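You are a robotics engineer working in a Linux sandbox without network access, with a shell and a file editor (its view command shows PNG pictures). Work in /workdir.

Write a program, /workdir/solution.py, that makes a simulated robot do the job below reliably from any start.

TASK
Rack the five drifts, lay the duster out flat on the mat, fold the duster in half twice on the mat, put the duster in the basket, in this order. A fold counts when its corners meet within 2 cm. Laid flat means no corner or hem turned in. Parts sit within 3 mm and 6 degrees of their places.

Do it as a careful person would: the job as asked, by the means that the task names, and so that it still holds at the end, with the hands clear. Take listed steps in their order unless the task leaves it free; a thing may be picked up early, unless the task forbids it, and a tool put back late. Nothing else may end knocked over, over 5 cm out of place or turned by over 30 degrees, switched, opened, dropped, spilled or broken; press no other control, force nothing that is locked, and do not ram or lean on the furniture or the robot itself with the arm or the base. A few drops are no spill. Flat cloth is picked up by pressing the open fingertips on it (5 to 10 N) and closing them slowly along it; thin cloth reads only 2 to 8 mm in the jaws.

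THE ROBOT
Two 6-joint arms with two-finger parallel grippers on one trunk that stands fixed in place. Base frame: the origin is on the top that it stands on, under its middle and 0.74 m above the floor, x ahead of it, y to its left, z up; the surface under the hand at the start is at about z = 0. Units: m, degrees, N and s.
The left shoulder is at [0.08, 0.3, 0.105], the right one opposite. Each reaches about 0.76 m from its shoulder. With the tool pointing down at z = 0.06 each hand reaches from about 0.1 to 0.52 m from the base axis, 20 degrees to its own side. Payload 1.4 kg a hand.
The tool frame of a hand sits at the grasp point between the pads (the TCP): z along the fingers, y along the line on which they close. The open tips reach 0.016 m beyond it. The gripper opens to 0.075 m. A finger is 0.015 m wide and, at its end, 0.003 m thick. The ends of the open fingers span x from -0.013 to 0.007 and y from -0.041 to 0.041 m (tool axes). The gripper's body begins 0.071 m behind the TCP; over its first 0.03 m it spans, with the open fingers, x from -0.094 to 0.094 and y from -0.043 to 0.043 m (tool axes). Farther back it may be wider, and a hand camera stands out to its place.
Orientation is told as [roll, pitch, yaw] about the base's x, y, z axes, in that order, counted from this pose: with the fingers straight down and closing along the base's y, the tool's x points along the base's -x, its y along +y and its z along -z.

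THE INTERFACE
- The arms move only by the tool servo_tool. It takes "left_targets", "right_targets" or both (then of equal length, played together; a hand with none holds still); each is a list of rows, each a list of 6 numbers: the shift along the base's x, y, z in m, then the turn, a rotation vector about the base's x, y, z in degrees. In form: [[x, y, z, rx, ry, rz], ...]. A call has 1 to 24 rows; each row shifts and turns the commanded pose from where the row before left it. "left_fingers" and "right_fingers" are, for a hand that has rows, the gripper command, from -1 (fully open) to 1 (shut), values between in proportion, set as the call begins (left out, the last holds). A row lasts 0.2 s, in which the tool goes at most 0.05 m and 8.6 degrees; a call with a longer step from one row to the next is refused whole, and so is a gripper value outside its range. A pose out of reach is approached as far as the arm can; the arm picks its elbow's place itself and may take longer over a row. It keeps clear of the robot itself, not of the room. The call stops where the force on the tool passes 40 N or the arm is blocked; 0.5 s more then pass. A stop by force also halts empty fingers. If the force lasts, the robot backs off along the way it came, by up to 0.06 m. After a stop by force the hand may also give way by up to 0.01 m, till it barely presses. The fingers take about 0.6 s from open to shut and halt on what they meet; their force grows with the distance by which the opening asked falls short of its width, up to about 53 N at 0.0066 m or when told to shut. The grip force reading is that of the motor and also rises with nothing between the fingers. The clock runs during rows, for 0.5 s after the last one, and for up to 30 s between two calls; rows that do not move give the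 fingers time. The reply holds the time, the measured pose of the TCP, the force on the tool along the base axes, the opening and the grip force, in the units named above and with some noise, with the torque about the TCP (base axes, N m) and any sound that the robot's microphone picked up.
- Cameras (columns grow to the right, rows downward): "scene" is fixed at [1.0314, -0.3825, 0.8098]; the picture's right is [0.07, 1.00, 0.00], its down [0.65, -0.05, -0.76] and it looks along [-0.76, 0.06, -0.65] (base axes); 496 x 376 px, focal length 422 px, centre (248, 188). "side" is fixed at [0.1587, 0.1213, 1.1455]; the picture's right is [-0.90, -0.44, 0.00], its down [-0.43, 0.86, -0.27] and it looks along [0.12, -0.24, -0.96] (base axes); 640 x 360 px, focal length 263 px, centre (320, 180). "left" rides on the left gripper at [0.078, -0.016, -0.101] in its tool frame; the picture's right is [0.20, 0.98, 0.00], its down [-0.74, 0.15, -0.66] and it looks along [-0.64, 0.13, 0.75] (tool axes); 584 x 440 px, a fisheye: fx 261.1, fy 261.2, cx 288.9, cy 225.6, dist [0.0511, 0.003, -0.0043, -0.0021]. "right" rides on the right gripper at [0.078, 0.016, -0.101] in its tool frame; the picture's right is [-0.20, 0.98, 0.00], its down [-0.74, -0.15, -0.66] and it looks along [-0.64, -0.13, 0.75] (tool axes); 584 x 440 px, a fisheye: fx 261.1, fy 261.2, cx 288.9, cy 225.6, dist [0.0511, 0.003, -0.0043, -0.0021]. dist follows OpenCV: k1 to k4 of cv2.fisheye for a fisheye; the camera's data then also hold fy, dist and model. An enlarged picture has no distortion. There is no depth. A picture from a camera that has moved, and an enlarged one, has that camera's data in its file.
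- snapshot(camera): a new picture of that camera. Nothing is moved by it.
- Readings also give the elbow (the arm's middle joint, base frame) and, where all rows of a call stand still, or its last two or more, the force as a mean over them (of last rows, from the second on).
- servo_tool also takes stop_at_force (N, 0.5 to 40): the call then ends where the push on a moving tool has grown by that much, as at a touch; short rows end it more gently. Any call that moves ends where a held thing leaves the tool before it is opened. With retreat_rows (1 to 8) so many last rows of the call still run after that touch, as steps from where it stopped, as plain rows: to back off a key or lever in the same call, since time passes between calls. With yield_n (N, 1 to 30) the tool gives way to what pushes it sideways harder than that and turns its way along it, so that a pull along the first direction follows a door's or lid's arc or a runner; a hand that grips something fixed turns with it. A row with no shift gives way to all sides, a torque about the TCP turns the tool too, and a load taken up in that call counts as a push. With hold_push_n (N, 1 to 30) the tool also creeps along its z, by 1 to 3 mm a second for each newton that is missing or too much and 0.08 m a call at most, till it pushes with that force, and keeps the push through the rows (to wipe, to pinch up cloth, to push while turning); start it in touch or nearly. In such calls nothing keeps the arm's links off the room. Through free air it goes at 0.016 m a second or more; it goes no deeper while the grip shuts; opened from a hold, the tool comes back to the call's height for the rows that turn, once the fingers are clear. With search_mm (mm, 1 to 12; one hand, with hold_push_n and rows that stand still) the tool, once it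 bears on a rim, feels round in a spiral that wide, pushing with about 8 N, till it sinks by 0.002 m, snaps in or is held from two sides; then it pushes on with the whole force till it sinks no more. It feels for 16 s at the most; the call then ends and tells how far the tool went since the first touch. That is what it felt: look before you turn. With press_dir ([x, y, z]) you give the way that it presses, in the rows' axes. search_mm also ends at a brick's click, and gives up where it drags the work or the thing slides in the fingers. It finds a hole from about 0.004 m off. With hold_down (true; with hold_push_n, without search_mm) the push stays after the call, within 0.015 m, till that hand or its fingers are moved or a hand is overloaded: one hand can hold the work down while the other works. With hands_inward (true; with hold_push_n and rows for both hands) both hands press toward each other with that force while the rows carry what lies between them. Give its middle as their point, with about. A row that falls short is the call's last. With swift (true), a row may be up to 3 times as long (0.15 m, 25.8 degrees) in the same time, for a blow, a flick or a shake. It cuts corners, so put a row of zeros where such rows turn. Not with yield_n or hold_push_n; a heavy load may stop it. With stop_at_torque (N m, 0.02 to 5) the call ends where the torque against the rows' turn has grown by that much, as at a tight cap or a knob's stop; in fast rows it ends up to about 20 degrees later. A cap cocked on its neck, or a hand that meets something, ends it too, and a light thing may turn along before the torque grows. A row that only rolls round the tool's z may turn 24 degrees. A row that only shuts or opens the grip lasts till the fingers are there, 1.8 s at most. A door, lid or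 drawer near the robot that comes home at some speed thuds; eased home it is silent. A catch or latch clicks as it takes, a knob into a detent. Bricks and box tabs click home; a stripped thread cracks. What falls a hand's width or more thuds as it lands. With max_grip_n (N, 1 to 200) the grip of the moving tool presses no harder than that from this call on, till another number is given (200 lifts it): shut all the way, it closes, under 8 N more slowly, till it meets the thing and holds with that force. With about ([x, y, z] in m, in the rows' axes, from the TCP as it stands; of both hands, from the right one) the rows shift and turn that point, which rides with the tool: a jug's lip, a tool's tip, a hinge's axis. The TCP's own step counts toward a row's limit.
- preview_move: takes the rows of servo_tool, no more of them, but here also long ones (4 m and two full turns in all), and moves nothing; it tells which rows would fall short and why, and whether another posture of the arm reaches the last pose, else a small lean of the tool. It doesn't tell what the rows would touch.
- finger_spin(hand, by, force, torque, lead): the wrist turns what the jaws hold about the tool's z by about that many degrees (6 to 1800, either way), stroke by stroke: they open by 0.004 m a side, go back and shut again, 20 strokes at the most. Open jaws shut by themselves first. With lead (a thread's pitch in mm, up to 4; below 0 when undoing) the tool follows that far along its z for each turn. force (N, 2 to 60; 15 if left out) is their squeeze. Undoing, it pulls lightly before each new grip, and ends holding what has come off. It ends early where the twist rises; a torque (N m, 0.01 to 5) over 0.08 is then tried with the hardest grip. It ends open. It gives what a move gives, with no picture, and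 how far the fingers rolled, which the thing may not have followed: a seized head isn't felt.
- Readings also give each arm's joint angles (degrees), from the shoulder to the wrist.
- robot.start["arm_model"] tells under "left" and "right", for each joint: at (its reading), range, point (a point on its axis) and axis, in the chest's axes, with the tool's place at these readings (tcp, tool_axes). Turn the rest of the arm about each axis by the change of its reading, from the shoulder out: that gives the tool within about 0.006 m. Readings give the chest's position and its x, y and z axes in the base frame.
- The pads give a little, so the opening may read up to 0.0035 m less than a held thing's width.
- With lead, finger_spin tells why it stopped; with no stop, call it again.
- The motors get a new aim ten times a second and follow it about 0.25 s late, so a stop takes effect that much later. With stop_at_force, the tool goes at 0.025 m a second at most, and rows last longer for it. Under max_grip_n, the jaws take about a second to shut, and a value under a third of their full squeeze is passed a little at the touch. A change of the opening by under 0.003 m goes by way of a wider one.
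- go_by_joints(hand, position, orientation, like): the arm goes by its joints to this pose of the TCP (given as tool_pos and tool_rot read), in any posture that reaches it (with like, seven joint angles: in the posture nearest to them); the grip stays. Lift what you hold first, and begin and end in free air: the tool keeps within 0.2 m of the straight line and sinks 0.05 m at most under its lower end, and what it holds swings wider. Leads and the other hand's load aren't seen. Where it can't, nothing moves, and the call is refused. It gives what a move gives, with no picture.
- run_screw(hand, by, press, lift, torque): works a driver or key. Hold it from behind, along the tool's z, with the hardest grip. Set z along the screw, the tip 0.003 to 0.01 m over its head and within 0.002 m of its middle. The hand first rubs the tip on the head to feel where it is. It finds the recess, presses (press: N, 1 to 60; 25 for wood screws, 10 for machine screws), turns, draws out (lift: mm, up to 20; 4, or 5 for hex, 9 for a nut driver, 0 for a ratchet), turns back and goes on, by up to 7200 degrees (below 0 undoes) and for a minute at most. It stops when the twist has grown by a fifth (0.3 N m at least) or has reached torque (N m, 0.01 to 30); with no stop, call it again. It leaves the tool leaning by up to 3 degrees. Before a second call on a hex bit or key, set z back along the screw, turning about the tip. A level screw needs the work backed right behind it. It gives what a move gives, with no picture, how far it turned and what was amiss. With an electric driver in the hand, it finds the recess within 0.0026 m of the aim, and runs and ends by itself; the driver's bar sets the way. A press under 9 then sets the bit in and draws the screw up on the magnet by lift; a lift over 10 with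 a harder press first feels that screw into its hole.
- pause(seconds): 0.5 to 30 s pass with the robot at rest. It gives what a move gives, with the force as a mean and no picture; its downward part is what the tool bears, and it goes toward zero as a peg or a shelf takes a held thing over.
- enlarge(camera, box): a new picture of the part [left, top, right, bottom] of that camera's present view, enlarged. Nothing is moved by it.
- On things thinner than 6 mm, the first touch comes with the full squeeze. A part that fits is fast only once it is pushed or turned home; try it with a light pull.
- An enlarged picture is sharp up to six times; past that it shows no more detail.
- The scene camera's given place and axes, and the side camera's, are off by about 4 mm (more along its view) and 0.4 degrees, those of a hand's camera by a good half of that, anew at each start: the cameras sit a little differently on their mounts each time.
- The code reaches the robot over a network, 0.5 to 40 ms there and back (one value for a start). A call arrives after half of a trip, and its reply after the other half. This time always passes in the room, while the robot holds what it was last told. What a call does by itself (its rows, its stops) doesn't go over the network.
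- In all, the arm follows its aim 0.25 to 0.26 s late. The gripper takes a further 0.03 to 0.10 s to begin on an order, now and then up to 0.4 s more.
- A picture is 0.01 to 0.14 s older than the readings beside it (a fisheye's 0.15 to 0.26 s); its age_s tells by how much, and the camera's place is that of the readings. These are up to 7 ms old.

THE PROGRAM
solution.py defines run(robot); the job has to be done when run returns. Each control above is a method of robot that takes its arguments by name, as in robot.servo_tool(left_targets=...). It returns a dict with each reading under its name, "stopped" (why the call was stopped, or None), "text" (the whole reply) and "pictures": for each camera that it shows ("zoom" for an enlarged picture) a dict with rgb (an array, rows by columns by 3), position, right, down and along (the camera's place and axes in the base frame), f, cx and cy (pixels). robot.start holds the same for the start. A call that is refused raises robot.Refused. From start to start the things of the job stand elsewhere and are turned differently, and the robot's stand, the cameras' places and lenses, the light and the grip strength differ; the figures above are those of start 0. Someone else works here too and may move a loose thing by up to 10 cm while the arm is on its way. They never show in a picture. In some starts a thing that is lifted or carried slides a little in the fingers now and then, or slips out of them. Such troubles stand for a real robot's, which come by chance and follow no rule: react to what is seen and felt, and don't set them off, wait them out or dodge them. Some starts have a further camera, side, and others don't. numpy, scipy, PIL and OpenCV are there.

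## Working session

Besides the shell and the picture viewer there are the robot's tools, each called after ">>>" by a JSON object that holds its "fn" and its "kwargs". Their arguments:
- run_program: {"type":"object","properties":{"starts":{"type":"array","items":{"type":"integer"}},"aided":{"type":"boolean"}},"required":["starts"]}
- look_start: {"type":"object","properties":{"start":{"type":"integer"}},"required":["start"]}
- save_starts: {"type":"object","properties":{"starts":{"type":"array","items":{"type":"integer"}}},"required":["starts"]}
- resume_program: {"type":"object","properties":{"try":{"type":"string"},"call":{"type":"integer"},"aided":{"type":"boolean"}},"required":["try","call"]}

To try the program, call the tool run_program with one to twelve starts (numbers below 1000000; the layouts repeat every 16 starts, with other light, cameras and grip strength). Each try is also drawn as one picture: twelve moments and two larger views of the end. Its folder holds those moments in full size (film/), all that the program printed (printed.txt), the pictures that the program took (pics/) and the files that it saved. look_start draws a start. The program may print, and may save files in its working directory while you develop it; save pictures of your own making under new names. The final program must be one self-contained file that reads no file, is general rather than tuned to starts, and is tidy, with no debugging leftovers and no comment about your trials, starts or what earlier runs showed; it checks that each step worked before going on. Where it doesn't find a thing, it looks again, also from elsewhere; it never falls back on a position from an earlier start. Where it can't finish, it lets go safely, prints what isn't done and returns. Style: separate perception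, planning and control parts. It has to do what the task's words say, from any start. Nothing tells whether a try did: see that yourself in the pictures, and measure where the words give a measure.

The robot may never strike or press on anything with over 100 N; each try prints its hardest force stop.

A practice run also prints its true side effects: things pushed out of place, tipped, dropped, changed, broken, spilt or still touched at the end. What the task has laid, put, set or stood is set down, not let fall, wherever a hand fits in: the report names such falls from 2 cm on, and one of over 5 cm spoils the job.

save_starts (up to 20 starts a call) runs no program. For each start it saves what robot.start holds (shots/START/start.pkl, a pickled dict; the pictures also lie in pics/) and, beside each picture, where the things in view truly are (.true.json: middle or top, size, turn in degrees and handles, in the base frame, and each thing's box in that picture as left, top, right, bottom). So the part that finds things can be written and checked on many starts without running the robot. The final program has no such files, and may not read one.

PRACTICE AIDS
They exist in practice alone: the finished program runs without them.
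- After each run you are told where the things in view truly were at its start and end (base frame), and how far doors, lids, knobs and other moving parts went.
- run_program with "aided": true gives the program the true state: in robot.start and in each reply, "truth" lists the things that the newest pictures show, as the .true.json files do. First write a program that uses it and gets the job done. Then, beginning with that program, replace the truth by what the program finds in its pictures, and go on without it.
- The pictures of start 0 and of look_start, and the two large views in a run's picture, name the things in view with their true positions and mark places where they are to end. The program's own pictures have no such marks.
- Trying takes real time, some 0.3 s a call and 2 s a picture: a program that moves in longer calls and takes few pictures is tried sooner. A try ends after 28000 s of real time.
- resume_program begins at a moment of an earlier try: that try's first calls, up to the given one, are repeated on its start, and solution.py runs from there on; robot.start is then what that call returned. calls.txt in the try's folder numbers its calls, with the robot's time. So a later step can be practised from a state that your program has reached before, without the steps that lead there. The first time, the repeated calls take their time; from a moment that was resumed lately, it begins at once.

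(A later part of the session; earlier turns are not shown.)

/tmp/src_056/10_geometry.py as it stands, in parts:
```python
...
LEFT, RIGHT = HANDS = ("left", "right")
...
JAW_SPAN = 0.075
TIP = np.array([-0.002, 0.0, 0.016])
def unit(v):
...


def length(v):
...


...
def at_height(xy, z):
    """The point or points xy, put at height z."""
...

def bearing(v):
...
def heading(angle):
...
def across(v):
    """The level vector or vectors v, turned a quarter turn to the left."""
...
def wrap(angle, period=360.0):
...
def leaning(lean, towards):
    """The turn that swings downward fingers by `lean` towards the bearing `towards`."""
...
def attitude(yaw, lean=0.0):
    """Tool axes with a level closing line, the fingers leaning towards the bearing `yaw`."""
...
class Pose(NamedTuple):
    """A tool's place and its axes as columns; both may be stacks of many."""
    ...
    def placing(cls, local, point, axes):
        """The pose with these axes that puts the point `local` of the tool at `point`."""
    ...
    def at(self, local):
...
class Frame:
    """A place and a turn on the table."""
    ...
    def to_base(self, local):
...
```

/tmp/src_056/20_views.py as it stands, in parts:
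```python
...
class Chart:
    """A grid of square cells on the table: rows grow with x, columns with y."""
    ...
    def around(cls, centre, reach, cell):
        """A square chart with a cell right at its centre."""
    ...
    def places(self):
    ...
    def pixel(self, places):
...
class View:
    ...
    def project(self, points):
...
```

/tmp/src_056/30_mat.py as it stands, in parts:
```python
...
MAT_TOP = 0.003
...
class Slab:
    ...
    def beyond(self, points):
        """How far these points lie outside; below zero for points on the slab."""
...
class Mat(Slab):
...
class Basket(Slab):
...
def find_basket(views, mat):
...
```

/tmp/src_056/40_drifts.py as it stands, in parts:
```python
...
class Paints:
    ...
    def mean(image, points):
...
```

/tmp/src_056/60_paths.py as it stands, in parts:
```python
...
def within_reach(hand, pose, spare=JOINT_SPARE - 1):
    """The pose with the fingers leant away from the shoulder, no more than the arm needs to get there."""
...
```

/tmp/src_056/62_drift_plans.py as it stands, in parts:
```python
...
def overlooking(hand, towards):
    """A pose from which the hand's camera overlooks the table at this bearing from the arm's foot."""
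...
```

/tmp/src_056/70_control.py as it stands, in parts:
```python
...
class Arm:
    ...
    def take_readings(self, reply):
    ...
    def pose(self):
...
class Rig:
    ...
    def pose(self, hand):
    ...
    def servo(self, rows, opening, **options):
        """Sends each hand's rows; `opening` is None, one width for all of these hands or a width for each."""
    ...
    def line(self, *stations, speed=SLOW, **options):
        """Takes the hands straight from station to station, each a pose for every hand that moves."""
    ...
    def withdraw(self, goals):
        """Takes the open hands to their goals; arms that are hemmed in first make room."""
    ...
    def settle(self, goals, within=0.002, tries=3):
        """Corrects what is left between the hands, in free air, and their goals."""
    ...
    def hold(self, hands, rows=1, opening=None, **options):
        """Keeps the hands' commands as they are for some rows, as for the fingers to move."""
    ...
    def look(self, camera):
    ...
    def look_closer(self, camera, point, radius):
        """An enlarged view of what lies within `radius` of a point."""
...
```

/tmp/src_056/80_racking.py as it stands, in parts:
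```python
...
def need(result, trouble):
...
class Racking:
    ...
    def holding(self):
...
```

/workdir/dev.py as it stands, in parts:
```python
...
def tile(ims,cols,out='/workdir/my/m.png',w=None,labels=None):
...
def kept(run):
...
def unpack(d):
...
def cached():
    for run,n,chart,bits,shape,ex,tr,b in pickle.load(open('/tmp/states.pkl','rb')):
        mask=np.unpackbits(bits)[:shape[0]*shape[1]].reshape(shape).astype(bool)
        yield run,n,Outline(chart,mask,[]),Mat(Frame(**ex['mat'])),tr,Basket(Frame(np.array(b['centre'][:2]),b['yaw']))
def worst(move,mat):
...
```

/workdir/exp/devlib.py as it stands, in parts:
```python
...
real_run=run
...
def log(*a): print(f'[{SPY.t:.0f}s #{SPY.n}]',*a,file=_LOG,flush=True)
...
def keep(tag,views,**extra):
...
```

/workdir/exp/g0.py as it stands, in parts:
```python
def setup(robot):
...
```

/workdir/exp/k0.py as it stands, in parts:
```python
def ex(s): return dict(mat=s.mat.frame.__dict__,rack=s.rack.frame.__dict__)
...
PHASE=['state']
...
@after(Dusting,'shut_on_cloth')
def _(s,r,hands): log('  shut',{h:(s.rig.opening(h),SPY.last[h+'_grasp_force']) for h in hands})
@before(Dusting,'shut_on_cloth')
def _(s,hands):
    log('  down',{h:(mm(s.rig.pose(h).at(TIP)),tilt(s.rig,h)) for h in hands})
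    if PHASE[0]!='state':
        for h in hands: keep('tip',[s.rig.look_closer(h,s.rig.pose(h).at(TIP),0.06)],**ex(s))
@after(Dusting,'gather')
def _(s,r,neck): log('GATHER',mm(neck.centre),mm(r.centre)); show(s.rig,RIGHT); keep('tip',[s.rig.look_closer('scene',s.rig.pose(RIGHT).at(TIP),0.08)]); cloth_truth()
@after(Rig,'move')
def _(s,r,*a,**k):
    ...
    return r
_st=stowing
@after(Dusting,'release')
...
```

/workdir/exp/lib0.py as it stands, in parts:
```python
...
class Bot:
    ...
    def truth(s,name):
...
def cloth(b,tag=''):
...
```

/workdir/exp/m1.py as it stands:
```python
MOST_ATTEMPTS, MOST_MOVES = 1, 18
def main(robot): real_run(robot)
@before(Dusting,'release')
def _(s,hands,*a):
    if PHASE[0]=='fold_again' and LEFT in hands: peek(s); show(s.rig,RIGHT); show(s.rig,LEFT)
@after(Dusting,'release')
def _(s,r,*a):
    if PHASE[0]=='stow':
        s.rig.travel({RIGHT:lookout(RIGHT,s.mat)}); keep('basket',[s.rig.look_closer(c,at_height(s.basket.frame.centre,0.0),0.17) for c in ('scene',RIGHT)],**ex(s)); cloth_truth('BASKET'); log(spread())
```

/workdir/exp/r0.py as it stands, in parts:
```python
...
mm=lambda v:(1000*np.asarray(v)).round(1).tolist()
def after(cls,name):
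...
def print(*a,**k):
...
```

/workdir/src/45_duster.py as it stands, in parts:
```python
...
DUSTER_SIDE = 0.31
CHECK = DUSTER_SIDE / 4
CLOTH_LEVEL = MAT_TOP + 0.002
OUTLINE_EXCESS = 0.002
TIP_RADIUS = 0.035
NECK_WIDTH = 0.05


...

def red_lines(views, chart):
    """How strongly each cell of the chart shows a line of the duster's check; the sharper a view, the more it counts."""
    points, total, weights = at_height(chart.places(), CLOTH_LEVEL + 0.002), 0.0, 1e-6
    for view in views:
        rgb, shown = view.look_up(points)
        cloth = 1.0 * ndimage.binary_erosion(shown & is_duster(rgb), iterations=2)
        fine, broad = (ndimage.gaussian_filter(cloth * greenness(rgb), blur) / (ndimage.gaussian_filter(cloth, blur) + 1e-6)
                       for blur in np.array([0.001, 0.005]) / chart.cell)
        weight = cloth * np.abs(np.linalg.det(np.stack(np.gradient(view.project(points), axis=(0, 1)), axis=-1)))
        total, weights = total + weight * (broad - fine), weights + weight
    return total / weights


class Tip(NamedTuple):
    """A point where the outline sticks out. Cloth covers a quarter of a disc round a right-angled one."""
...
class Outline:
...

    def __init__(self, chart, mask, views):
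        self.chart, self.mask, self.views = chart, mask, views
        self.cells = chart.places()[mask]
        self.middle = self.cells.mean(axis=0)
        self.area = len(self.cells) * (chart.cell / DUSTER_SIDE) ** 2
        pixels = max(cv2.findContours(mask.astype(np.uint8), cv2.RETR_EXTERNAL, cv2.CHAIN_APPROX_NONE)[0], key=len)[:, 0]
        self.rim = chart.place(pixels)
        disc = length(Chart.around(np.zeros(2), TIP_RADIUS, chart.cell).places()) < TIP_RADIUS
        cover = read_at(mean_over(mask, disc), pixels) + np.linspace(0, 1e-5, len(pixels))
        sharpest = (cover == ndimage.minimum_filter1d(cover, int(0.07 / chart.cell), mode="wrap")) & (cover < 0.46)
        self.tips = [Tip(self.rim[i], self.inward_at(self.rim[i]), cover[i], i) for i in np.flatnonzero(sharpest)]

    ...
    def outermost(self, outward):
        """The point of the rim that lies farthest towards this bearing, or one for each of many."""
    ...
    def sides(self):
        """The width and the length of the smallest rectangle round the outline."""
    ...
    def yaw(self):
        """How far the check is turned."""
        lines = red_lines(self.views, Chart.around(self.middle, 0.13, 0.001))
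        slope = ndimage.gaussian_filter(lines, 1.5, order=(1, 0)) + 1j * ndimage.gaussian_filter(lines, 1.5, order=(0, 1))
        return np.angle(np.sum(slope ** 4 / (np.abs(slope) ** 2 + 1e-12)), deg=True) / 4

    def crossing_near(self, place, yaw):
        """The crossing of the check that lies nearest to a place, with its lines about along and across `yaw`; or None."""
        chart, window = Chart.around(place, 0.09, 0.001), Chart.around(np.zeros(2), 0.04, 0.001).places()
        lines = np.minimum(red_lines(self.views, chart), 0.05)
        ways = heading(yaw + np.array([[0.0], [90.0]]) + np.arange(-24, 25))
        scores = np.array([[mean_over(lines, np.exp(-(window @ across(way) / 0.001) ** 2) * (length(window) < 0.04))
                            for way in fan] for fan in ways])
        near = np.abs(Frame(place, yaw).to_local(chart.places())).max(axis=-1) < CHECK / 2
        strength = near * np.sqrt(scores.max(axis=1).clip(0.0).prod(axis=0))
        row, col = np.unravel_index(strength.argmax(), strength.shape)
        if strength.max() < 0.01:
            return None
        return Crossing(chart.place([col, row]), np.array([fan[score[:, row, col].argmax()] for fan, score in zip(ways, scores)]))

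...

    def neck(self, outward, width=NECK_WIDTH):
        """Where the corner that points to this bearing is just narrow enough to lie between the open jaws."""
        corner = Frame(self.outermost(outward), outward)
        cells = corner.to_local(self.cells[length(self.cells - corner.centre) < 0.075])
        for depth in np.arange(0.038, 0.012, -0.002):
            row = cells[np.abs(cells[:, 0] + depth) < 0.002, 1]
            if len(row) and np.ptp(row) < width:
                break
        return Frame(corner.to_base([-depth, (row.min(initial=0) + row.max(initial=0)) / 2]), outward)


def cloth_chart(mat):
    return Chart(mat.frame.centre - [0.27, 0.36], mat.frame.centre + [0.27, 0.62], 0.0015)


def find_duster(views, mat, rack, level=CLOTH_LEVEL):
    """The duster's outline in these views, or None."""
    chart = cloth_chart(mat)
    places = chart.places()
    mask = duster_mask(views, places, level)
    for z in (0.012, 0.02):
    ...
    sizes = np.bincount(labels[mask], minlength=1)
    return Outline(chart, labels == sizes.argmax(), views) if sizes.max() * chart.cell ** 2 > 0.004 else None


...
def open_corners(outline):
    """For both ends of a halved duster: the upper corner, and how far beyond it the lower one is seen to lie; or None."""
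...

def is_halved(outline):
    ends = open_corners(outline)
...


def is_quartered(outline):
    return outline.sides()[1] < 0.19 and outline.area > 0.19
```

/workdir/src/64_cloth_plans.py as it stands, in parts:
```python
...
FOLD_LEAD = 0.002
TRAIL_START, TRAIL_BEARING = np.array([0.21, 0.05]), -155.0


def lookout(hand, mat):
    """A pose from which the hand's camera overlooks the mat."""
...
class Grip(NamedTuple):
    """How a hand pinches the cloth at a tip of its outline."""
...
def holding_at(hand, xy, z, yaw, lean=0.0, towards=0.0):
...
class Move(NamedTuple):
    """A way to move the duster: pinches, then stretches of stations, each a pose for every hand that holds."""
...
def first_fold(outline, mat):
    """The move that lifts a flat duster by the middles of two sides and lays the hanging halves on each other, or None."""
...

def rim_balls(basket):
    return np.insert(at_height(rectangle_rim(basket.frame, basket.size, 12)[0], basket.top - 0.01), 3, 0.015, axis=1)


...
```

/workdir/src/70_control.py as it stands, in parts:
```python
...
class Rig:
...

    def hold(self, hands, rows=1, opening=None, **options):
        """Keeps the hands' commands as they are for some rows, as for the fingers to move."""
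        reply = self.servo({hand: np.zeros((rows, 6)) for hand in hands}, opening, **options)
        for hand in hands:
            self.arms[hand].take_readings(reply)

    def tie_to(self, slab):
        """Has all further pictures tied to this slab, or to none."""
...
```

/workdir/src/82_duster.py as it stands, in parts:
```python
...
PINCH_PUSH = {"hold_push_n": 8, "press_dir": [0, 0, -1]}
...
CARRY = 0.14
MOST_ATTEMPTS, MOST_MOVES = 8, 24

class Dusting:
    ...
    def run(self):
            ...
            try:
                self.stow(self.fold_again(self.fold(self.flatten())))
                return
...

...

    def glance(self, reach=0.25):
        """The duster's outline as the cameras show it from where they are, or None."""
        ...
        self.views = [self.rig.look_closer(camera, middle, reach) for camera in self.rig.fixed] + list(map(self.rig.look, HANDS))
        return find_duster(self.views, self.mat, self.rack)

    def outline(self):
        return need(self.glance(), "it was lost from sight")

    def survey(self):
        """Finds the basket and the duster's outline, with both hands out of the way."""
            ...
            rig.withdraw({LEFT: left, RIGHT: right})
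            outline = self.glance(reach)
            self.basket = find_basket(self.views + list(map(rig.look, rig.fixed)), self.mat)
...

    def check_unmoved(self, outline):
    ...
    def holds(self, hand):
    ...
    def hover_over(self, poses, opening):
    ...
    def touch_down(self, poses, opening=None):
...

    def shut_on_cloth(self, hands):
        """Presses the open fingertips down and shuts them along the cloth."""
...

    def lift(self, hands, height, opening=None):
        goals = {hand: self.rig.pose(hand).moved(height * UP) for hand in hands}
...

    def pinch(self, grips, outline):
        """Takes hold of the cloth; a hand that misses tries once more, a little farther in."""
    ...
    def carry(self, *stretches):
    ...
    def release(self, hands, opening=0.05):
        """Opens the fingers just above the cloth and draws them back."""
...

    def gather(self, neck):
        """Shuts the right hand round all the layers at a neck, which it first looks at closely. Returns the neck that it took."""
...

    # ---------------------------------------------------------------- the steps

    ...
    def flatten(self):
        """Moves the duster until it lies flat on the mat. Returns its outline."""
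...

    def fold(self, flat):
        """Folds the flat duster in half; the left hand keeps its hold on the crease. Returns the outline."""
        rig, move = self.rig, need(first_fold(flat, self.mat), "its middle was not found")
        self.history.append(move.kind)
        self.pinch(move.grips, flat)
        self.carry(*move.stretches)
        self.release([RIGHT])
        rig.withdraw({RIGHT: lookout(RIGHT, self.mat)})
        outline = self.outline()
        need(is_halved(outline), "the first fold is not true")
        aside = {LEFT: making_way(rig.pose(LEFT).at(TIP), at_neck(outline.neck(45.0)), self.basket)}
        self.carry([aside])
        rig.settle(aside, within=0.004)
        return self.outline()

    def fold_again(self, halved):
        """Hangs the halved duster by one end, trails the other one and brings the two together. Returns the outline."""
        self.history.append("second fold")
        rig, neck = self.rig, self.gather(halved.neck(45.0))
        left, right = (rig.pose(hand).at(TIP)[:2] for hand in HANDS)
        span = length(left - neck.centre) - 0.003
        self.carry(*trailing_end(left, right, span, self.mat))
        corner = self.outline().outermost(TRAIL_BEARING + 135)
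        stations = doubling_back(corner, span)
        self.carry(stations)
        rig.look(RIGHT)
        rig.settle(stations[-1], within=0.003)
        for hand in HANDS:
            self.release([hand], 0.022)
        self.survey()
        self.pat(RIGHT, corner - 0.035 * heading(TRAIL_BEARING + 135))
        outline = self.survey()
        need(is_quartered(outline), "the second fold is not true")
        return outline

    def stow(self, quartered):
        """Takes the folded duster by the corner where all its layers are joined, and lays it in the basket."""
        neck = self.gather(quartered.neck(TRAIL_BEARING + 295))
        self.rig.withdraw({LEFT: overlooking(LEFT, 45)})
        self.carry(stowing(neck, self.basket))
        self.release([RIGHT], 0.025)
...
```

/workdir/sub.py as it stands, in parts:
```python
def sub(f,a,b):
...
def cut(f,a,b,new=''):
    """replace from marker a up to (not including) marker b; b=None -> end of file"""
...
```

View /workdir/my/m.png

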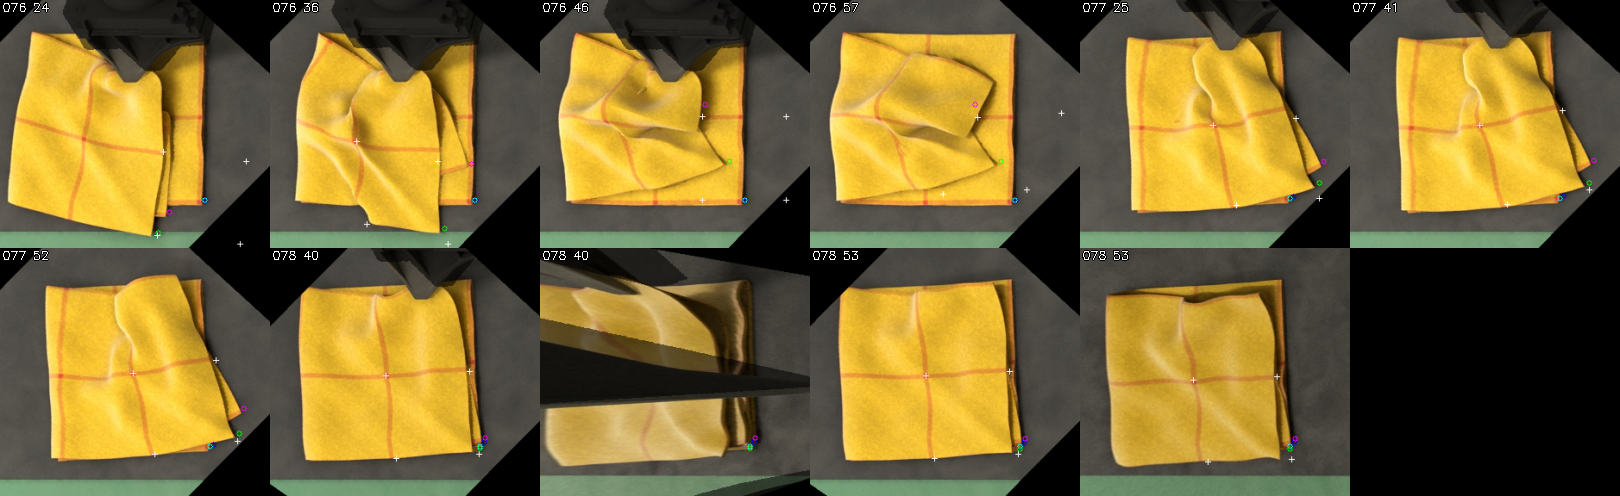

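```bash
cd /workdir && cut -c1-200 runs/078_start102/log.txt | tail -22; grep -n "class ArmError" -A62 src/30_mat.py; python3 - <<'F'
from dev import *
K=[k for k in kept('078_start102') if k[0]=='z']
v=[unpack(k[2][0]) for k in K if 38<=k[1]<=40][0]
im=np.ascontiguousarray(v.rgb)
for p in ([0.254,-0.132,0.02],):
    cv2.circle(im,tuple(v.project(np.array(p)).astype(int).tolist()),4,(0,255,255),1)
tile([im*1.5],1,w=600)
F
```

```text
[569s #2] {'cams': ['scene', 'left'], 'ways': [[(0.04, -0.08, 0.12, 35), (0.09, -0.01, 0.155, 85), (0.125, 0.07, 0.165, 120), (0.14, 0.125, 0.155, 140), (0.145, 0.135, 0.13, 148), (0.095, 0.135, 0.115
[569s #5] [ 0.264 -0.272] [ 0.261 -0.137] [ 0.266 -0.406]
[578s #12]    (0.04, -0.08, 0.12, 35) [[-1, 2, 9], [0, -1, 4], [-34, -310, 4], [-31, -308, 8]] max 314
[581s #16]    (0.09, -0.01, 0.155, 85) [[-1, 2, 9], [0, -1, 4], [-15, -253, 38], [-10, -244, 35]] max 257
[583s #20]    (0.125, 0.07, 0.165, 120) [[0, 2, 9], [0, -1, 4], [75, -95, 54], [34, -62, 42]] max 131
[585s #24]    (0.14, 0.125, 0.155, 140) [[0, 2, 9], [0, -1, 4], [71, -19, 36], [36, -12, 27]] max 80
[587s #28]    (0.145, 0.135, 0.13, 148) [[-1, 2, 9], [0, -1, 4], [49, -7, 4], [2, -7, 4]] max 51
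[588s #32]    (0.095, 0.135, 0.115, 160, 10) [[-1, 2, 7], [0, -1, 4], [47, -12, 9], [10, -2, 4]] max 50
[590s #36]    (0.04, 0.135, 0.07, 172, 20) [[-4, 3, 8], [0, -1, 4], [29, -6, 11], [10, 0, 5]] max 34
[592s #40] END (-0.01, 0.14, 0.02, 180, 30) [[-4, 3, 7], [0, -1, 4], [2, -1, 13], [-8, 4, 8]] max 12
[592s #40]  right [ 0.255 -0.132  0.022] w 0.0022 F [0.5, 1.6, 0.6] g 54.4
[604s #48] STATE TRUE [[0.4, -0.101, 0.007], [0.404, -0.105, 0.004], [0.407, -0.105, 0.013], [0.397, -0.1, 0.008]] 0.26 0.025
[604s #48]   area 0.27 [164.2, 165.9] 01:6 02:10 03:3 12:9 13:9 23:12 open 0.26 [([259.7, -261.5], 0.32), ([415.7, -267.5], 0.29), ([405.2, -104.0], 0.31), ([249.2, -116.0], 0.28)]
[604s #53] released [[-4, 3, 7], [0, -1, 4], [3, -1, 13], [-7, 4, 8]] max 12
[604s #53] SAY real 65 cpu 4
193:class ArmError:
194-    """A Kalman filter for the difference between an arm's readings and its true pose.
195-
196-    Its values: the play of each joint, the offset of each joint, the sag of three joints,
197-    the shift of the foot, and the shift and turn of the hand's camera on its mount.
198-    """
199-    DOUBT = np.array([0.25, 0.25, 0.25, 0.3, 0.4, 0.3] + [1.0, 1.3, 1.3, 3.0, 3.0, 3.0] + [3.0, 3.0, 1.0]
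200-                     + [0.01] * 3 + [0.002] * 3 + [0.25] * 3)
201-
202-    def __init__(self, hand):
203-        self.hand = hand
204-        self.values = np.zeros(len(self.DOUBT))
205-        self.spread = np.diag(self.DOUBT ** 2)
206-
207-    def effects(self, read):
208-        """The step of the tool's camera for a unit of each value, as columns."""
209-        angles = joint_angles(self.hand, read)
210-        joints = jacobian(self.hand, angles)
211-        points = np.array(arm_shape(self.hand, angles)[0])
212-        load, shoulder, elbow = length(np.array([(points[3] + read.position) / 2, *points[:2]])[:, :2] - FOOT[self.hand])
213-        sag = joints[:, 1:4] * [load - shoulder, load - elbow, np.sin(np.radians(angles[1:4].sum()))]
214-        return np.hstack([joints, joints, sag, np.eye(6, 3), np.kron(np.eye(2), read.axes)])
215-
216-    def of_tool(self, read):
217-        """The step from a tool pose as it is read to the true one."""
218-        return self.effects(read)[:, :-6] @ self.values[:-6]
219-
220-    def forget_play(self, travel):
221-        """Accounts for the joints having moved by `travel`."""
222-        kept = np.append(np.exp(-travel / 4.0), np.ones(len(self.DOUBT) - 6))
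223-        self.values *= kept
224-        self.spread = np.outer(kept, kept) * self.spread + np.diag((1 - kept ** 2) * self.DOUBT ** 2)
225-
226-    def loosen(self):
227-        """Accounts for the pictures being tied to another slab from now on."""
228-        self.spread = self.spread + np.diag((0.4 * self.DOUBT) ** 2)
229-
230-    def learn(self, view, read, slab):
231-        """Corrects a view of the hand's camera, and learns from the correction."""
232-        effects = self.effects(read)
233-        guess, spread = effects @ self.values, effects @ self.spread @ effects.T
234-        if slab is None:
235-            view.position, view.axes = view.camera_after(guess, read.position)
236-            return
237-        step, left_over = tie(view, slab, read.position, guess, spread)
238-        gain = self.spread @ effects.T @ np.linalg.inv(spread)
239-        self.values = self.values + gain @ (step - guess)
240-        self.spread = self.spread - gain @ (spread - left_over) @ gain.T
```

View /workdir/my/m.png

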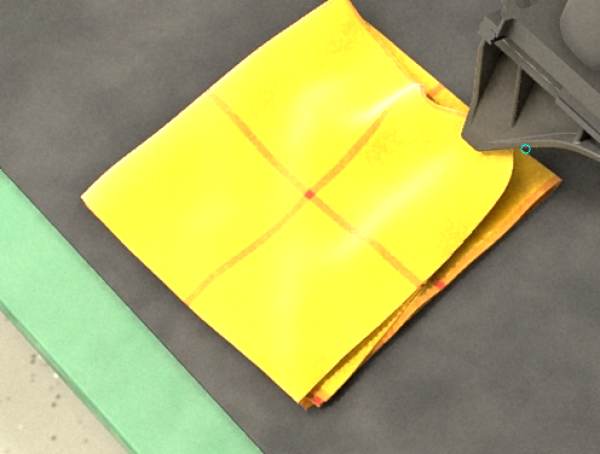

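```bash
cd /workdir && cp -r src /tmp/src_087 && cat sub.py && grep -n "def find_basket" -A22 src/30_mat.py && grep -n "^def \|^class " src/10_geometry.py | tr '\n' ';' && python3 - <<'F'
from dev import *
for run,first,then in (('085',[[-0.05,0.04],[-0.07,0.12],[-0.04,0.21]],[[-0.13,0.11],[-0.07,0.02],[0.0,-0.008],[0.06,0],[0.08,0]]),('087',[[-0.04,0.05],[-0.045,0.13],[0,0.22]],[[-0.14,0.1],[-0.07,0.02],[0.0,-0.008],[0.06,0],[0.08,0]])):
    K=[k for k in kept(run+'_start102') if k[0]=='z'][2:]
    c=np.array([0.278,-0.2345]); dg=Frame(np.array([0.261,0.221]),128)
    P=[c]+[c+f for f in first]+[dg.to_base(t) for t in then]
    print([round(bearing(p-np.mean(k[3]['duster']['own_corners'],axis=0)[:2])%360) for p,k in zip(P,K)])
    for l in (0.12,0.14,0.16):
        y=225;out=[y]
        for a,b in zip(P,P[1:]):
            for _ in range(20): y+=np.degrees((b-a)/20@across(heading(y))/l)
            out.append(round(y))
        print(l,out)
F
```

```text
def sub(f,a,b):
    s=open(f).read(); assert s.count(a)==1,(f,s.count(a),a); open(f,'w').write(s.replace(a,b))
def cut(f,a,b,new=''):
    """replace from marker a up to (not including) marker b; b=None -> end of file"""
    s=open(f).read(); i=s.index(a); j=len(s) if b is None else s.index(b,i); open(f,'w').write(s[:i]+new+s[j:])
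156:def find_basket(views, mat):
157-    frame = rough_frame(views, Basket(None), Chart.around(mat.frame.centre + [0.04, 0.42], 0.3, 0.004))
158-    return frame and Basket(frame)
159-
160-
161-def tie(view, slab, pivot, guess, spread):
162-    """Corrects a view's pose by the edges of a slab.
163-
164-    The correction is a step about `pivot`, expected to be `guess` with the covariance `spread`.
165-    Returns the step found and its covariance.
166-    """
167-    as_read = copy.copy(view)
168-    root = np.linalg.cholesky(spread)
169-    x, doubt = np.zeros(6), np.eye(6)
170-    rounds = ((0.045, 5.0), (0.014, 2.0), (FINE_SEARCH, 1.0))
171-    for search, scale in rounds[0 if np.diag(spread)[3:].max() > 1.0 else 1:]:
172-        view.position, view.axes = as_read.camera_after(guess + root @ x, pivot)
173-        pixels, points, normals = slab.edge_marks(view, search)
174-        if len(pixels) < 8:
175-            x, doubt = np.zeros(6), np.eye(6)
176-            break
177-        rays = view.rays(pixels) @ view.axes
178-        along, outward = (view.project(points + at_height(0.001 * way, 0.0)) - view.project(points)
39:def unit(v):;44:def length(v):;48:def dot(a, b):;52:def column(values):;56:def at_height(xy, z):;62:def bearing(v):;66:def heading(angle):;70:def across(v):;75:def wrap(angle, period=360.0):;79:def turn(rotvec):;85:def turn_between(start, end):;89:def leaning(lean, towards):;94:def attitude(yaw, lean=0.0):;99:def arm_bearing(hand, point):;103:class Pose(NamedTuple):;138:class Frame:;157:def joint_angles(hand, pose):;176:def arm_shape(hand, angles):;191:def tool_pose(hand, angles):;195:def jacobian(hand, angles):;200:def joint_room(hand, pose):;213:def balls_of(hand, pose):;224:def gap_between(balls, others):;229:def gap_to_body(hand, pose):;235:def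 gap_between_arms(poses):;[227, 201, 166, 126, 103, 88, 110, 123, 127]
0.12 [225, 197, 159, 118, 100, 83, 94, 110, 113]
0.14 [225, 200, 168, 130, 109, 89, 96, 110, 112]
0.16 [225, 203, 174, 141, 119, 97, 100, 111, 113]
[227, 200, 165, 120, 109, 101, 121, 133, 132]
0.12 [225, 195, 158, 113, 107, 91, 98, 112, 115]
0.14 [225, 199, 167, 127, 116, 97, 101, 113, 115]
0.16 [225, 202, 174, 139, 126, 104, 105, 114, 116]
```

```bash
cd /workdir
python3 - <<'F'
from sub import *
f='src/64_cloth_plans.py'
sub(f,'''TRAIL_START, TRAIL_BEARING = np.array([0.21, 0.05]), -155.0
''','''# For the right fingertips in the second fold: x and y from the left open corner, z, their yaw and their forward lean.
TURNING_OVER = [(-0.1, -0.25, 0.12, -53, 0), (-0.045, -0.185, 0.155, -3, 0), (-0.005, -0.11, 0.165, 32, 0), (0.012, -0.058, 0.155, 52, 0)]
RAISING = [(-0.067, -0.064, 0.13, 77, 0), (-0.017, -0.074, 0.17, 57, 0), TURNING_OVER[-1]]
LOWERING = [(0.018, -0.048, 0.13, 60, 0), (-0.032, -0.048, 0.115, 72, 10), (-0.087, -0.048, 0.07, 84, 20), (-0.137, -0.042, 0.02, 92, 30)]
SCOOP_OPENING, SCOOP_DEPTH = 0.055, 0.043
TRAILING_LENGTH = 0.13
''')
cut(f,'def rim_balls(basket):',None,'''def second_fold(rise, corner):
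    """Stretches that turn the right half over like a page, until it hangs above the left open corner, and lay it down from there."""
    return [[{RIGHT: holding_at(RIGHT, corner + [x, y], *rest)} for x, y, *rest in way] for way in (rise, LOWERING)]


def scooping(tip):
    """The pose in which one right fingertip stands on the mat before a tip of the outline, and the other on the cloth."""
    spot = at_height(tip.point + (SCOOP_DEPTH - SCOOP_OPENING / 2) * tip.inward, CLOTH_LEVEL)
    return within_reach(RIGHT, Pose.placing(TIP, spot, leaning(5, bearing(tip.inward)) @ attitude(bearing(tip.inward) + 90)))


def stowing(start, facing, basket):
    """Stations that tow the folded duster by a corner, which points to the bearing `facing`, into a corner of the basket.

    The hand keeps low, where the layers stay together, and turns as the duster swings round behind it.
    """
    diagonal = Frame(basket.frame.centre, 120 + wrap(basket.frame.yaw + 15, 90))
    marks = [start, start + 0.13 * heading(facing - 85), diagonal.to_base([-0.12, -0.03]), diagonal.to_base([0.08, 0.0])]
    way = BPoly(np.array(marks)[:, None], [0, 1])(np.linspace(0, 1, 13))
    stations = []
    for last, point in zip(way, way[1:]):
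        facing += np.degrees((point - last) @ across(heading(facing)) / TRAILING_LENGTH)
        z = min(np.interp(basket.beyond(point), [0.02, 0.12], [0.085, 0.04]), 0.02 + 1.2 * length(point - way[-1]))
        stations.append({RIGHT: holding_at(RIGHT, point, z, facing - 90)})
    return stations
''')
f='src/45_duster.py'
sub(f,'NECK_WIDTH = 0.05\n','')
sub(f,'CLOTH_LEVEL = MAT_TOP + 0.002\n','CLOTH_LEVEL, FOLDED_LEVEL = MAT_TOP + 0.002, MAT_TOP + 0.005\n')
sub(f,'def red_lines(views, chart):','def red_lines(views, chart, level):')
sub(f,'at_height(chart.places(), CLOTH_LEVEL + 0.002), 0.0, 1e-6','at_height(chart.places(), level + 0.002), 0.0, 1e-6')
sub(f,'''    def __init__(self, chart, mask, views):
        self.chart, self.mask, self.views = chart, mask, views''','''    def __init__(self, chart, mask, views, level):
        self.chart, self.mask, self.views, self.level = chart, mask, views, level''')
sub(f,'Chart.around(self.middle, 0.13, 0.001))','Chart.around(self.middle, 0.13, 0.001), self.level)')
sub(f,'red_lines(self.views, chart), 0.05','red_lines(self.views, chart, self.level), 0.05')
sub(f,'labels == sizes.argmax(), views)','labels == sizes.argmax(), views, level)')
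cut(f,'\n    def neck(self','\n\ndef cloth_chart','')
cut(f,'def is_quartered',None,'''def overshoot(outline, corner):
    """How far the upper half of a duster folded twice reaches past this open corner of the lower half.

    The check tells it best; where the upper half is rumpled, the place of the crease does.
    """
    by_crease = 2 * (outline.outermost(-45)[1] - corner[1] + OUTLINE_EXCESS) + DUSTER_SIDE
    crossing = outline.crossing_near(corner - CHECK, 0.0)
    if crossing and abs(crossing.corner.point[1] - corner[1] - by_crease) < 0.025:
        return crossing.corner.point - corner
    return np.array([0.0, by_crease])


def is_quartered(outline, open_bearing):
    """Whether the outline is a square of half the side, with the upper layer reaching into its open corner."""
    corner = outline.outermost(open_bearing)
    crossing = outline.crossing_near(outline.middle, bearing(corner - outline.middle) - 45)
    return crossing and length(crossing.corner.point - corner) < 0.016 and outline.sides()[1] < 0.177 and outline.area > 0.23
''')
f='src/82_duster.py'
sub(f,'MOST_ATTEMPTS, MOST_MOVES = 8, 24','MOST_ATTEMPTS, MOST_MOVES, MOST_LAYINGS = 8, 24, 5')
sub(f,'self.stow(self.fold_again(self.fold(self.flatten())))','self.stow(self.fold_again(self.fold(self.flatten())))')
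sub(f,'''    def glance(self, reach=0.25):''','''    def glance(self, level=CLOTH_LEVEL, reach=0.25):''')
sub(f,'return find_duster(self.views, self.mat, self.rack)','return find_duster(self.views, self.mat, self.rack, level)')
sub(f,'''    def outline(self):
        return need(self.glance(), "it was lost from sight")

    def survey(self):''','''    def outline(self, level=CLOTH_LEVEL):
        return need(self.glance(level), "it was lost from sight")

    def survey(self, level=CLOTH_LEVEL):''')
sub(f,'self.glance(reach)','self.glance(level, reach)')
cut(f,'    def shut_on_cloth','    def lift','''    def shut_on_cloth(self, hands, shift=(0.0, 0.0)):
        """Presses the open fingertips down and shuts them along the cloth, while the hands shift by this much."""
        self.rig.hold(hands, rows=5, **PINCH_PUSH)
        self.rig.hold(hands, rows=6, opening=0.0, shift=shift, **PINCH_PUSH)
        self.holding.update(hands)
        self.lift(hands, 0.025, opening=0.0)

''')
cut(f,'    def gather(self','    # ---------------------------------------------------------------- the steps','''    def scoop(self, tip, outline):
        """Takes all the layers at a corner: one finger pins them, and the other turns the corner up against it."""
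        self.hover_over({RIGHT: scooping(tip)}, JAW_SPAN)
        self.check_unmoved(outline)
        self.touch_down({RIGHT: scooping(tip)}, SCOOP_OPENING)
        self.shut_on_cloth([RIGHT], SCOOP_OPENING / 2 * tip.inward)
        need(self.holds(RIGHT), "the fingers missed its corner")

''')
cut(f,'    def fold(self, flat):',None,'''    def fold(self, flat):
        """Folds the flat duster in half; the right hand keeps its hold on the crease. Returns the left open corner."""
        move = need(first_fold(flat, self.mat), "its middle was not found")
        self.history.append(move.kind)
        self.pinch(move.grips, flat)
        self.carry(*move.stretches)
        self.release([LEFT])
        self.rig.withdraw({LEFT: lookout(LEFT, self.mat)})
        ends = open_corners(self.outline())
        need(ends and all(length(shift) < 0.014 for _, shift in ends), "the first fold is not true")
        upper, shift = ends[1]
        return upper.point + shift / 2

    def fold_again(self, corner):
        """Turns the right half over onto the left one, again and again until their corners meet. Returns the outline."""
        self.history.append("second fold")
        aim = corner.copy()
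        for rise in [TURNING_OVER] + [RAISING] * (MOST_LAYINGS - 1):
            for stations in second_fold(rise, aim):
                self.carry(stations)
                self.rig.look(RIGHT)
                self.rig.settle(stations[-1], within=0.004, tries=1)
            outline = self.outline(FOLDED_LEVEL)
            miss = overshoot(outline, corner)
            if length(miss) < 0.009 and is_quartered(outline, 45):
                break
            aim -= np.clip([0.2, 0.55] * miss, -0.025, 0.025)
        self.release([RIGHT], 0.02)
        outline = self.survey(FOLDED_LEVEL)
        need(is_quartered(outline, 45), "the second fold is not true")
        return outline

    def stow(self, quartered):
        """Takes the folded duster by the corner where all its layers are joined, and tows it into the basket."""
        rig, corner = self.rig, quartered.outermost(225)
        self.scoop(Tip(corner, unit(quartered.middle - corner)), quartered)
        rig.withdraw({LEFT: overlooking(LEFT, 45)})
        self.basket = need(find_basket(list(map(rig.look, (*rig.fixed, LEFT))), self.mat), "the basket was lost from sight")
        stations = stowing(rig.pose(RIGHT).at(TIP)[:2], bearing(corner - quartered.middle), self.basket)
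        self.carry(stations)
        held = rig.pose(RIGHT).at(TIP)[:2]
        self.release([RIGHT], 0.025)
        rig.withdraw({RIGHT: lookout(RIGHT, self.mat)})
        views = (rig.look_closer(camera, at_height(self.basket.frame.centre, 0.0), 0.17) for camera in (*rig.fixed, RIGHT))
        outlines = filter(None, (find_duster([view], self.mat, self.rack, FOLDED_LEVEL) for view in views))
        need(any(is_quartered(outline, bearing(outline.middle - held)) and self.basket.beyond(outline.rim).max() < 0.005 for outline in outlines),
             "it does not lie folded in the basket")
''')
cut('src/45_duster.py','def is_halved','def overshoot','')
f='src/70_control.py'
cut(f,'    def hold(self','        for hand in hands:\n            self.arms[hand].take_readings(reply)\n\n    def tie_to','''    def hold(self, hands, rows=1, opening=None, shift=(0.0, 0.0), **options):
        """Keeps the hands' commands as they are, but for a level shift, for some rows, as for the fingers to move."""
        reply = self.servo({hand: np.tile([*shift, 0, 0, 0, 0], (rows, 1)) / rows for hand in hands}, opening, **options)
''')
F
sed -n 1,37p src/10_geometry.py; grep -n "def overlooking" -A8 src/*.py
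```

```text
"""Racks five bearing drifts, lays a duster flat, folds it twice and puts it in a basket.

The parts of this file, in order: geometry, perception, planning, control and the job itself.
Lengths are in metres and angles in degrees; places are in the robot's base frame.
"""
import copy
import itertools
import re
from dataclasses import dataclass
from typing import NamedTuple

import cv2
import numpy as np
from scipy import ndimage
from scipy.optimize import least_squares
from scipy.spatial.transform import Rotation

# ======================================================================================
# Geometry
# ======================================================================================

LEFT, RIGHT = HANDS = ("left", "right")
OTHER = {LEFT: RIGHT, RIGHT: LEFT}
UP = np.array([0.0, 0.0, 1.0])
FINGERS_DOWN = np.diag([-1.0, 1.0, -1.0])

FOOT = {LEFT: np.array([0.06, 0.3]), RIGHT: np.array([0.06, -0.3])}
MIRROR = {LEFT: -1.0, RIGHT: 1.0}
SHOULDER_OUT, SHOULDER_UP = 0.02, 0.105
UPPER_ARM, FOREARM, WRIST_LINK = 0.264, 0.2523, 0.074
FOREARM_CRANK = np.radians(13.77)
WRIST_IN_TOOL = np.array([-0.044, 0.0, -0.1663])
JOINT_LOW = np.array([-148.0, -88.0, 33.0, -88.0, 2.0, -118.0])
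JOINT_HIGH = np.array([173.0, 118.0, 175.0, 88.0, 178.0, 118.0])
JAW_SPAN = 0.075
TIP = np.array([-0.002, 0.0, 0.016])

src/62_drift_plans.py:98:def overlooking(hand, towards):
src/62_drift_plans.py-99-    """A pose from which the hand's camera overlooks the table at this bearing from the arm's foot."""
src/62_drift_plans.py-100-    return within_reach(hand, Pose(at_height(FOOT[hand] + 0.33 * heading(towards), 0.2), attitude(towards, 20.0)))
src/62_drift_plans.py-101-
src/62_drift_plans.py-102-
src/62_drift_plans.py-103-def clamped(loose):
src/62_drift_plans.py-104-    """A drift, given in tool axes, as it sits once the jaws have shut on it."""
src/62_drift_plans.py-105-    return Drift(loose.index, loose.centre * [1, 0, 1], unit(loose.axis * [1, 0, 1]))
```

```bash
cd /workdir && python3 - <<'F'
from sub import *
sub('src/10_geometry.py','from scipy.optimize import least_squares','from scipy.interpolate import BPoly\nfrom scipy.optimize import least_squares')
f='exp/k0.py'
cut(f,"@after(Dusting,'gather')","@after(Rig,'move')",'')
sub(f,"def _(s,r,hands): log('  shut'","def _(s,r,hands,*a): log('  shut'")
sub(f,"def _(s,hands):\n    log('  down'","def _(s,hands,*a):\n    log('  down'")
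cut(f,'_st=stowing',None,'''def layers(ref=None):
    t=SPY.truth.get('duster')
    if not t: return ''
    c=np.array(t['own_corners']); c=c[c[:,2].argsort()]; ref=c[:,:2].mean(axis=0) if ref is None else ref
    return f'{(1000*(c-at_height(ref,0.0))).round().astype(int).tolist()} max {round(1000*max(length(a-b) for a in c for b in c))} xy {round(1000*max(length((a-b)[:2]) for a in c for b in c))}'
_ov=overshoot
def overshoot(o,corner):
    r=_ov(o,corner); log('  OVER',mm(r),'crease',mm(2*(o.outermost(-45)[1]-corner[1]+OUTLINE_EXCESS)+DUSTER_SIDE),layers(corner)); return r
_iq=is_quartered
def is_quartered(o,b):
    r=_iq(o,b); corner=o.outermost(b); cr=o.crossing_near(o.middle,bearing(corner-o.middle)-45)
    log('  QUART',bool(r),cr and round(1000*length(cr.corner.point-corner)),mm(o.sides()),round(o.area,3),layers()); return r
@after(Dusting,'release')
def _(s,r,*a):
    if PHASE[0]=='stow':
        s.rig.withdraw({RIGHT:lookout(RIGHT,s.mat)}); keep('basket',[s.rig.look_closer(c,at_height(s.basket.frame.centre,0.0),0.17) for c in ('scene',RIGHT,LEFT)],basket=s.basket.frame.__dict__,**ex(s)); log('BASKET',layers())
@after(Dusting,'scoop')
def _(s,r,*a): keep('tip',[s.rig.look_closer('scene',s.rig.pose(RIGHT).at(TIP),0.2)]); log('SCOOPED',layers())
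''')
open('exp/m1.py','w').write('''MOST_ATTEMPTS, MOST_MOVES = 1, 18
def main(robot): real_run(robot)
''')
open('exp/t1.py','w').write('''VAR=dict()
def main(robot):
    D=setup(robot); D.history=['hem','back']
    D.stow(D.fold_again(D.fold(D.survey())))
''')
F
sed -i 's/yield run,n,Outline(chart,mask,\[\])/yield run,n,Outline(chart,mask,[],CLOTH_LEVEL)/' dev.py
./mk r0 g0 k0 t1; python3 - <<'F'
from dev import *
mat=Mat(Frame(np.array([0.22,-0.3]),0.0)); I=[]
for c,y in (((0.21,0.075),52),((0.31,0.075),60),((0.21,0.12),102),((0.31,0.1),102),((0.26,0.08),80)):
    b=Basket(Frame(np.array(c),y)); s=np.array([0.28,-0.245]); st=stowing(s,225,b)
    ch=Chart(np.array([0,-0.35]),np.array([0.5,0.3]),0.002); im=np.zeros(ch.places().shape[:2]+(3,),np.uint8); im[b.beyond(ch.places())<0]=90
    P=lambda p:tuple(ch.pixel(p).astype(int).tolist())
    cv2.rectangle(im,P([0.255,-0.272]),P([0.415,-0.112]),(200,200,0),1)
    for q in st:
        p=q[RIGHT].at(TIP); f=bearing(q[RIGHT].axes[:,1]); cv2.line(im,P(p),P(p[:2]-0.19*heading(f)),(0,200,200),1); cv2.circle(im,P(p),int(p[2]*60),(255,255,255),1)
    I.append(im); print(worst(Move('x',{RIGHT:Grip(None,scooping(Tip(s-0.02,heading(45))),0,0)},[st]),mat), [round(q[RIGHT].at(TIP)[2],3) for q in st][-3:])
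tile(I,5,w=320)
F
```

```text
[[ 0.0147  4.4797 -0.021 ]] [np.float64(0.085), np.float64(0.078), np.float64(0.02)]
[[0.0279 6.982  0.0375]] [np.float64(0.085), np.float64(0.077), np.float64(0.02)]
[[ 0.0245  4.3989 -0.0249]] [np.float64(0.085), np.float64(0.075), np.float64(0.02)]
[[0.0284 7.0078 0.0371]] [np.float64(0.085), np.float64(0.073), np.float64(0.02)]
[[0.0279 6.9681 0.0369]] [np.float64(0.085), np.float64(0.076), np.float64(0.02)]
```

View /workdir/my/m.png

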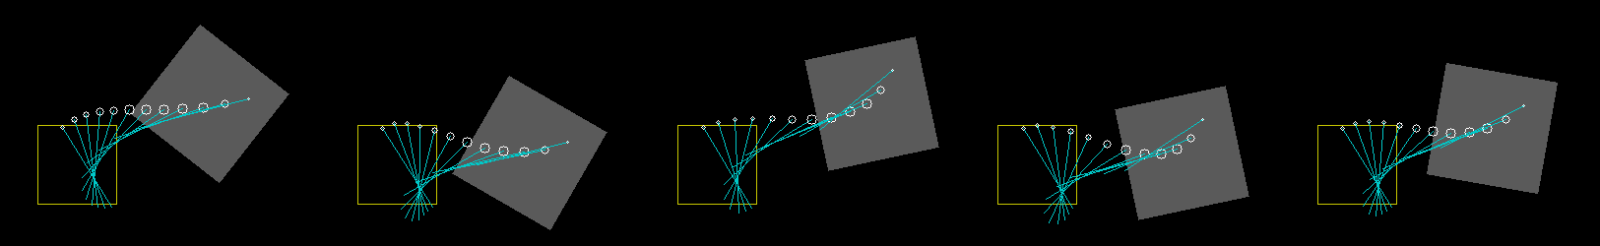

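>>> {"fn": "resume_program", "kwargs": {"try": "049_start102", "call": 401, "aided": true}}

```text
start 102: the program ran to its end; ended at 677 s after 118 calls; force stops 0; side effects: none; picture: runs/088_start102/film.png
truly, at the start (base frame, m): red bearing drift middle [0.347, -0.655, 0.025], turned -113.0 degrees; purple bearing drift middle [0.392, -0.455, 0.025], turned -76.0 degrees; blue bearing drift middle [0.327, -0.498, 0.025], turned 173.0 degrees; green bearing drift middle [0.408, -0.546, 0.025], turned 87.0 degrees; orange bearing drift middle [0.295, -0.696, 0.025], turned -63.0 degrees; duster middle [0.183, -0.155, 0.027], its own corners [[0.144, -0.205, 0.004], [0.087, -0.149, 0.005], [0.217, -0.168, 0.067], [0.267, -0.205, 0.004]], 19% lying open; mat top [0.22, -0.2, 0.003], turned 90.0 degrees; cloth basket top [0.261, 0.221, 0.004], turned 83.0 degrees; basket middle [0.261, 0.221, 0.02], turned 83.0 degrees; clipboard middle [-0.105, -0.62, 0.009], turned 176.0 degrees
truly, at the end (base frame, m): red bearing drift middle [0.227, -0.583, 0.033], turned -121.0 degrees; purple bearing drift middle [0.227, -0.535, 0.033], turned -101.0 degrees; blue bearing drift middle [0.227, -0.487, 0.033], turned 164.0 degrees; green bearing drift middle [0.175, -0.563, 0.033], turned 62.0 degrees; orange bearing drift middle [0.175, -0.507, 0.033], turned -43.0 degrees; duster middle [0.234, 0.221, 0.011], its own corners [[0.301, 0.147, 0.01], [0.297, 0.146, 0.005], [0.288, 0.127, 0.018], [0.299, 0.151, 0.011]], 25% lying open; mat top [0.22, -0.2, 0.003], turned 90.0 degrees; cloth basket top [0.261, 0.221, 0.004], turned 83.0 degrees; basket middle [0.261, 0.221, 0.02], turned 83.0 degrees
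real 249 cpu 18
```

>>> {"fn": "resume_program", "kwargs": {"try": "055_start117", "call": 347, "aided": true}}

```text
start 117: the program ran to its end; ended at 508 s after 34 calls; force stops 0; side effects: duster is still touched; picture: runs/089_start117/film.png
truly, at the start (base frame, m): red bearing drift middle [0.303, -0.796, 0.025], turned 114.0 degrees; purple bearing drift middle [0.31, -0.596, 0.025], turned 24.0 degrees; blue bearing drift middle [0.359, -0.728, 0.025], turned 174.0 degrees; green bearing drift middle [0.236, -0.771, 0.025], turned -70.0 degrees; orange bearing drift middle [0.414, -0.582, 0.025], turned -89.0 degrees; duster middle [0.223, -0.235, 0.024], its own corners [[0.18, -0.305, 0.004], [0.126, -0.223, 0.006], [0.292, -0.244, 0.032], [0.317, -0.277, 0.02]], 20% lying open; mat top [0.22, -0.3, 0.003], turned 90.0 degrees; cloth basket top [0.271, 0.073, 0.004], turned 88.0 degrees; basket middle [0.271, 0.073, 0.02], turned 88.0 degrees
truly, at the end (base frame, m): red bearing drift middle [0.227, -0.683, 0.033], turned 108.0 degrees; purple bearing drift middle [0.227, -0.635, 0.033], turned 9.0 degrees; blue bearing drift middle [0.227, -0.587, 0.033], turned 175.0 degrees; green bearing drift middle [0.175, -0.663, 0.033], turned -66.0 degrees; orange bearing drift middle [0.175, -0.607, 0.033], turned -118.0 degrees; duster middle [0.322, -0.278, 0.009], its own corners [[0.388, -0.128, 0.004], [0.4, -0.137, 0.012], [0.37, -0.448, 0.011], [0.39, -0.415, 0.004]], 46% lying open; mat top [0.22, -0.3, 0.003], turned 90.0 degrees; cloth basket top [0.271, 0.073, 0.004], turned 88.0 degrees; basket middle [0.271, 0.073, 0.02], turned 88.0 degrees
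CRASH Mishap('the first fold is not true') [('main', 2348), ('g', 2284), ('fold', 2124), ('need', 1768)]
real 53 cpu 7
```

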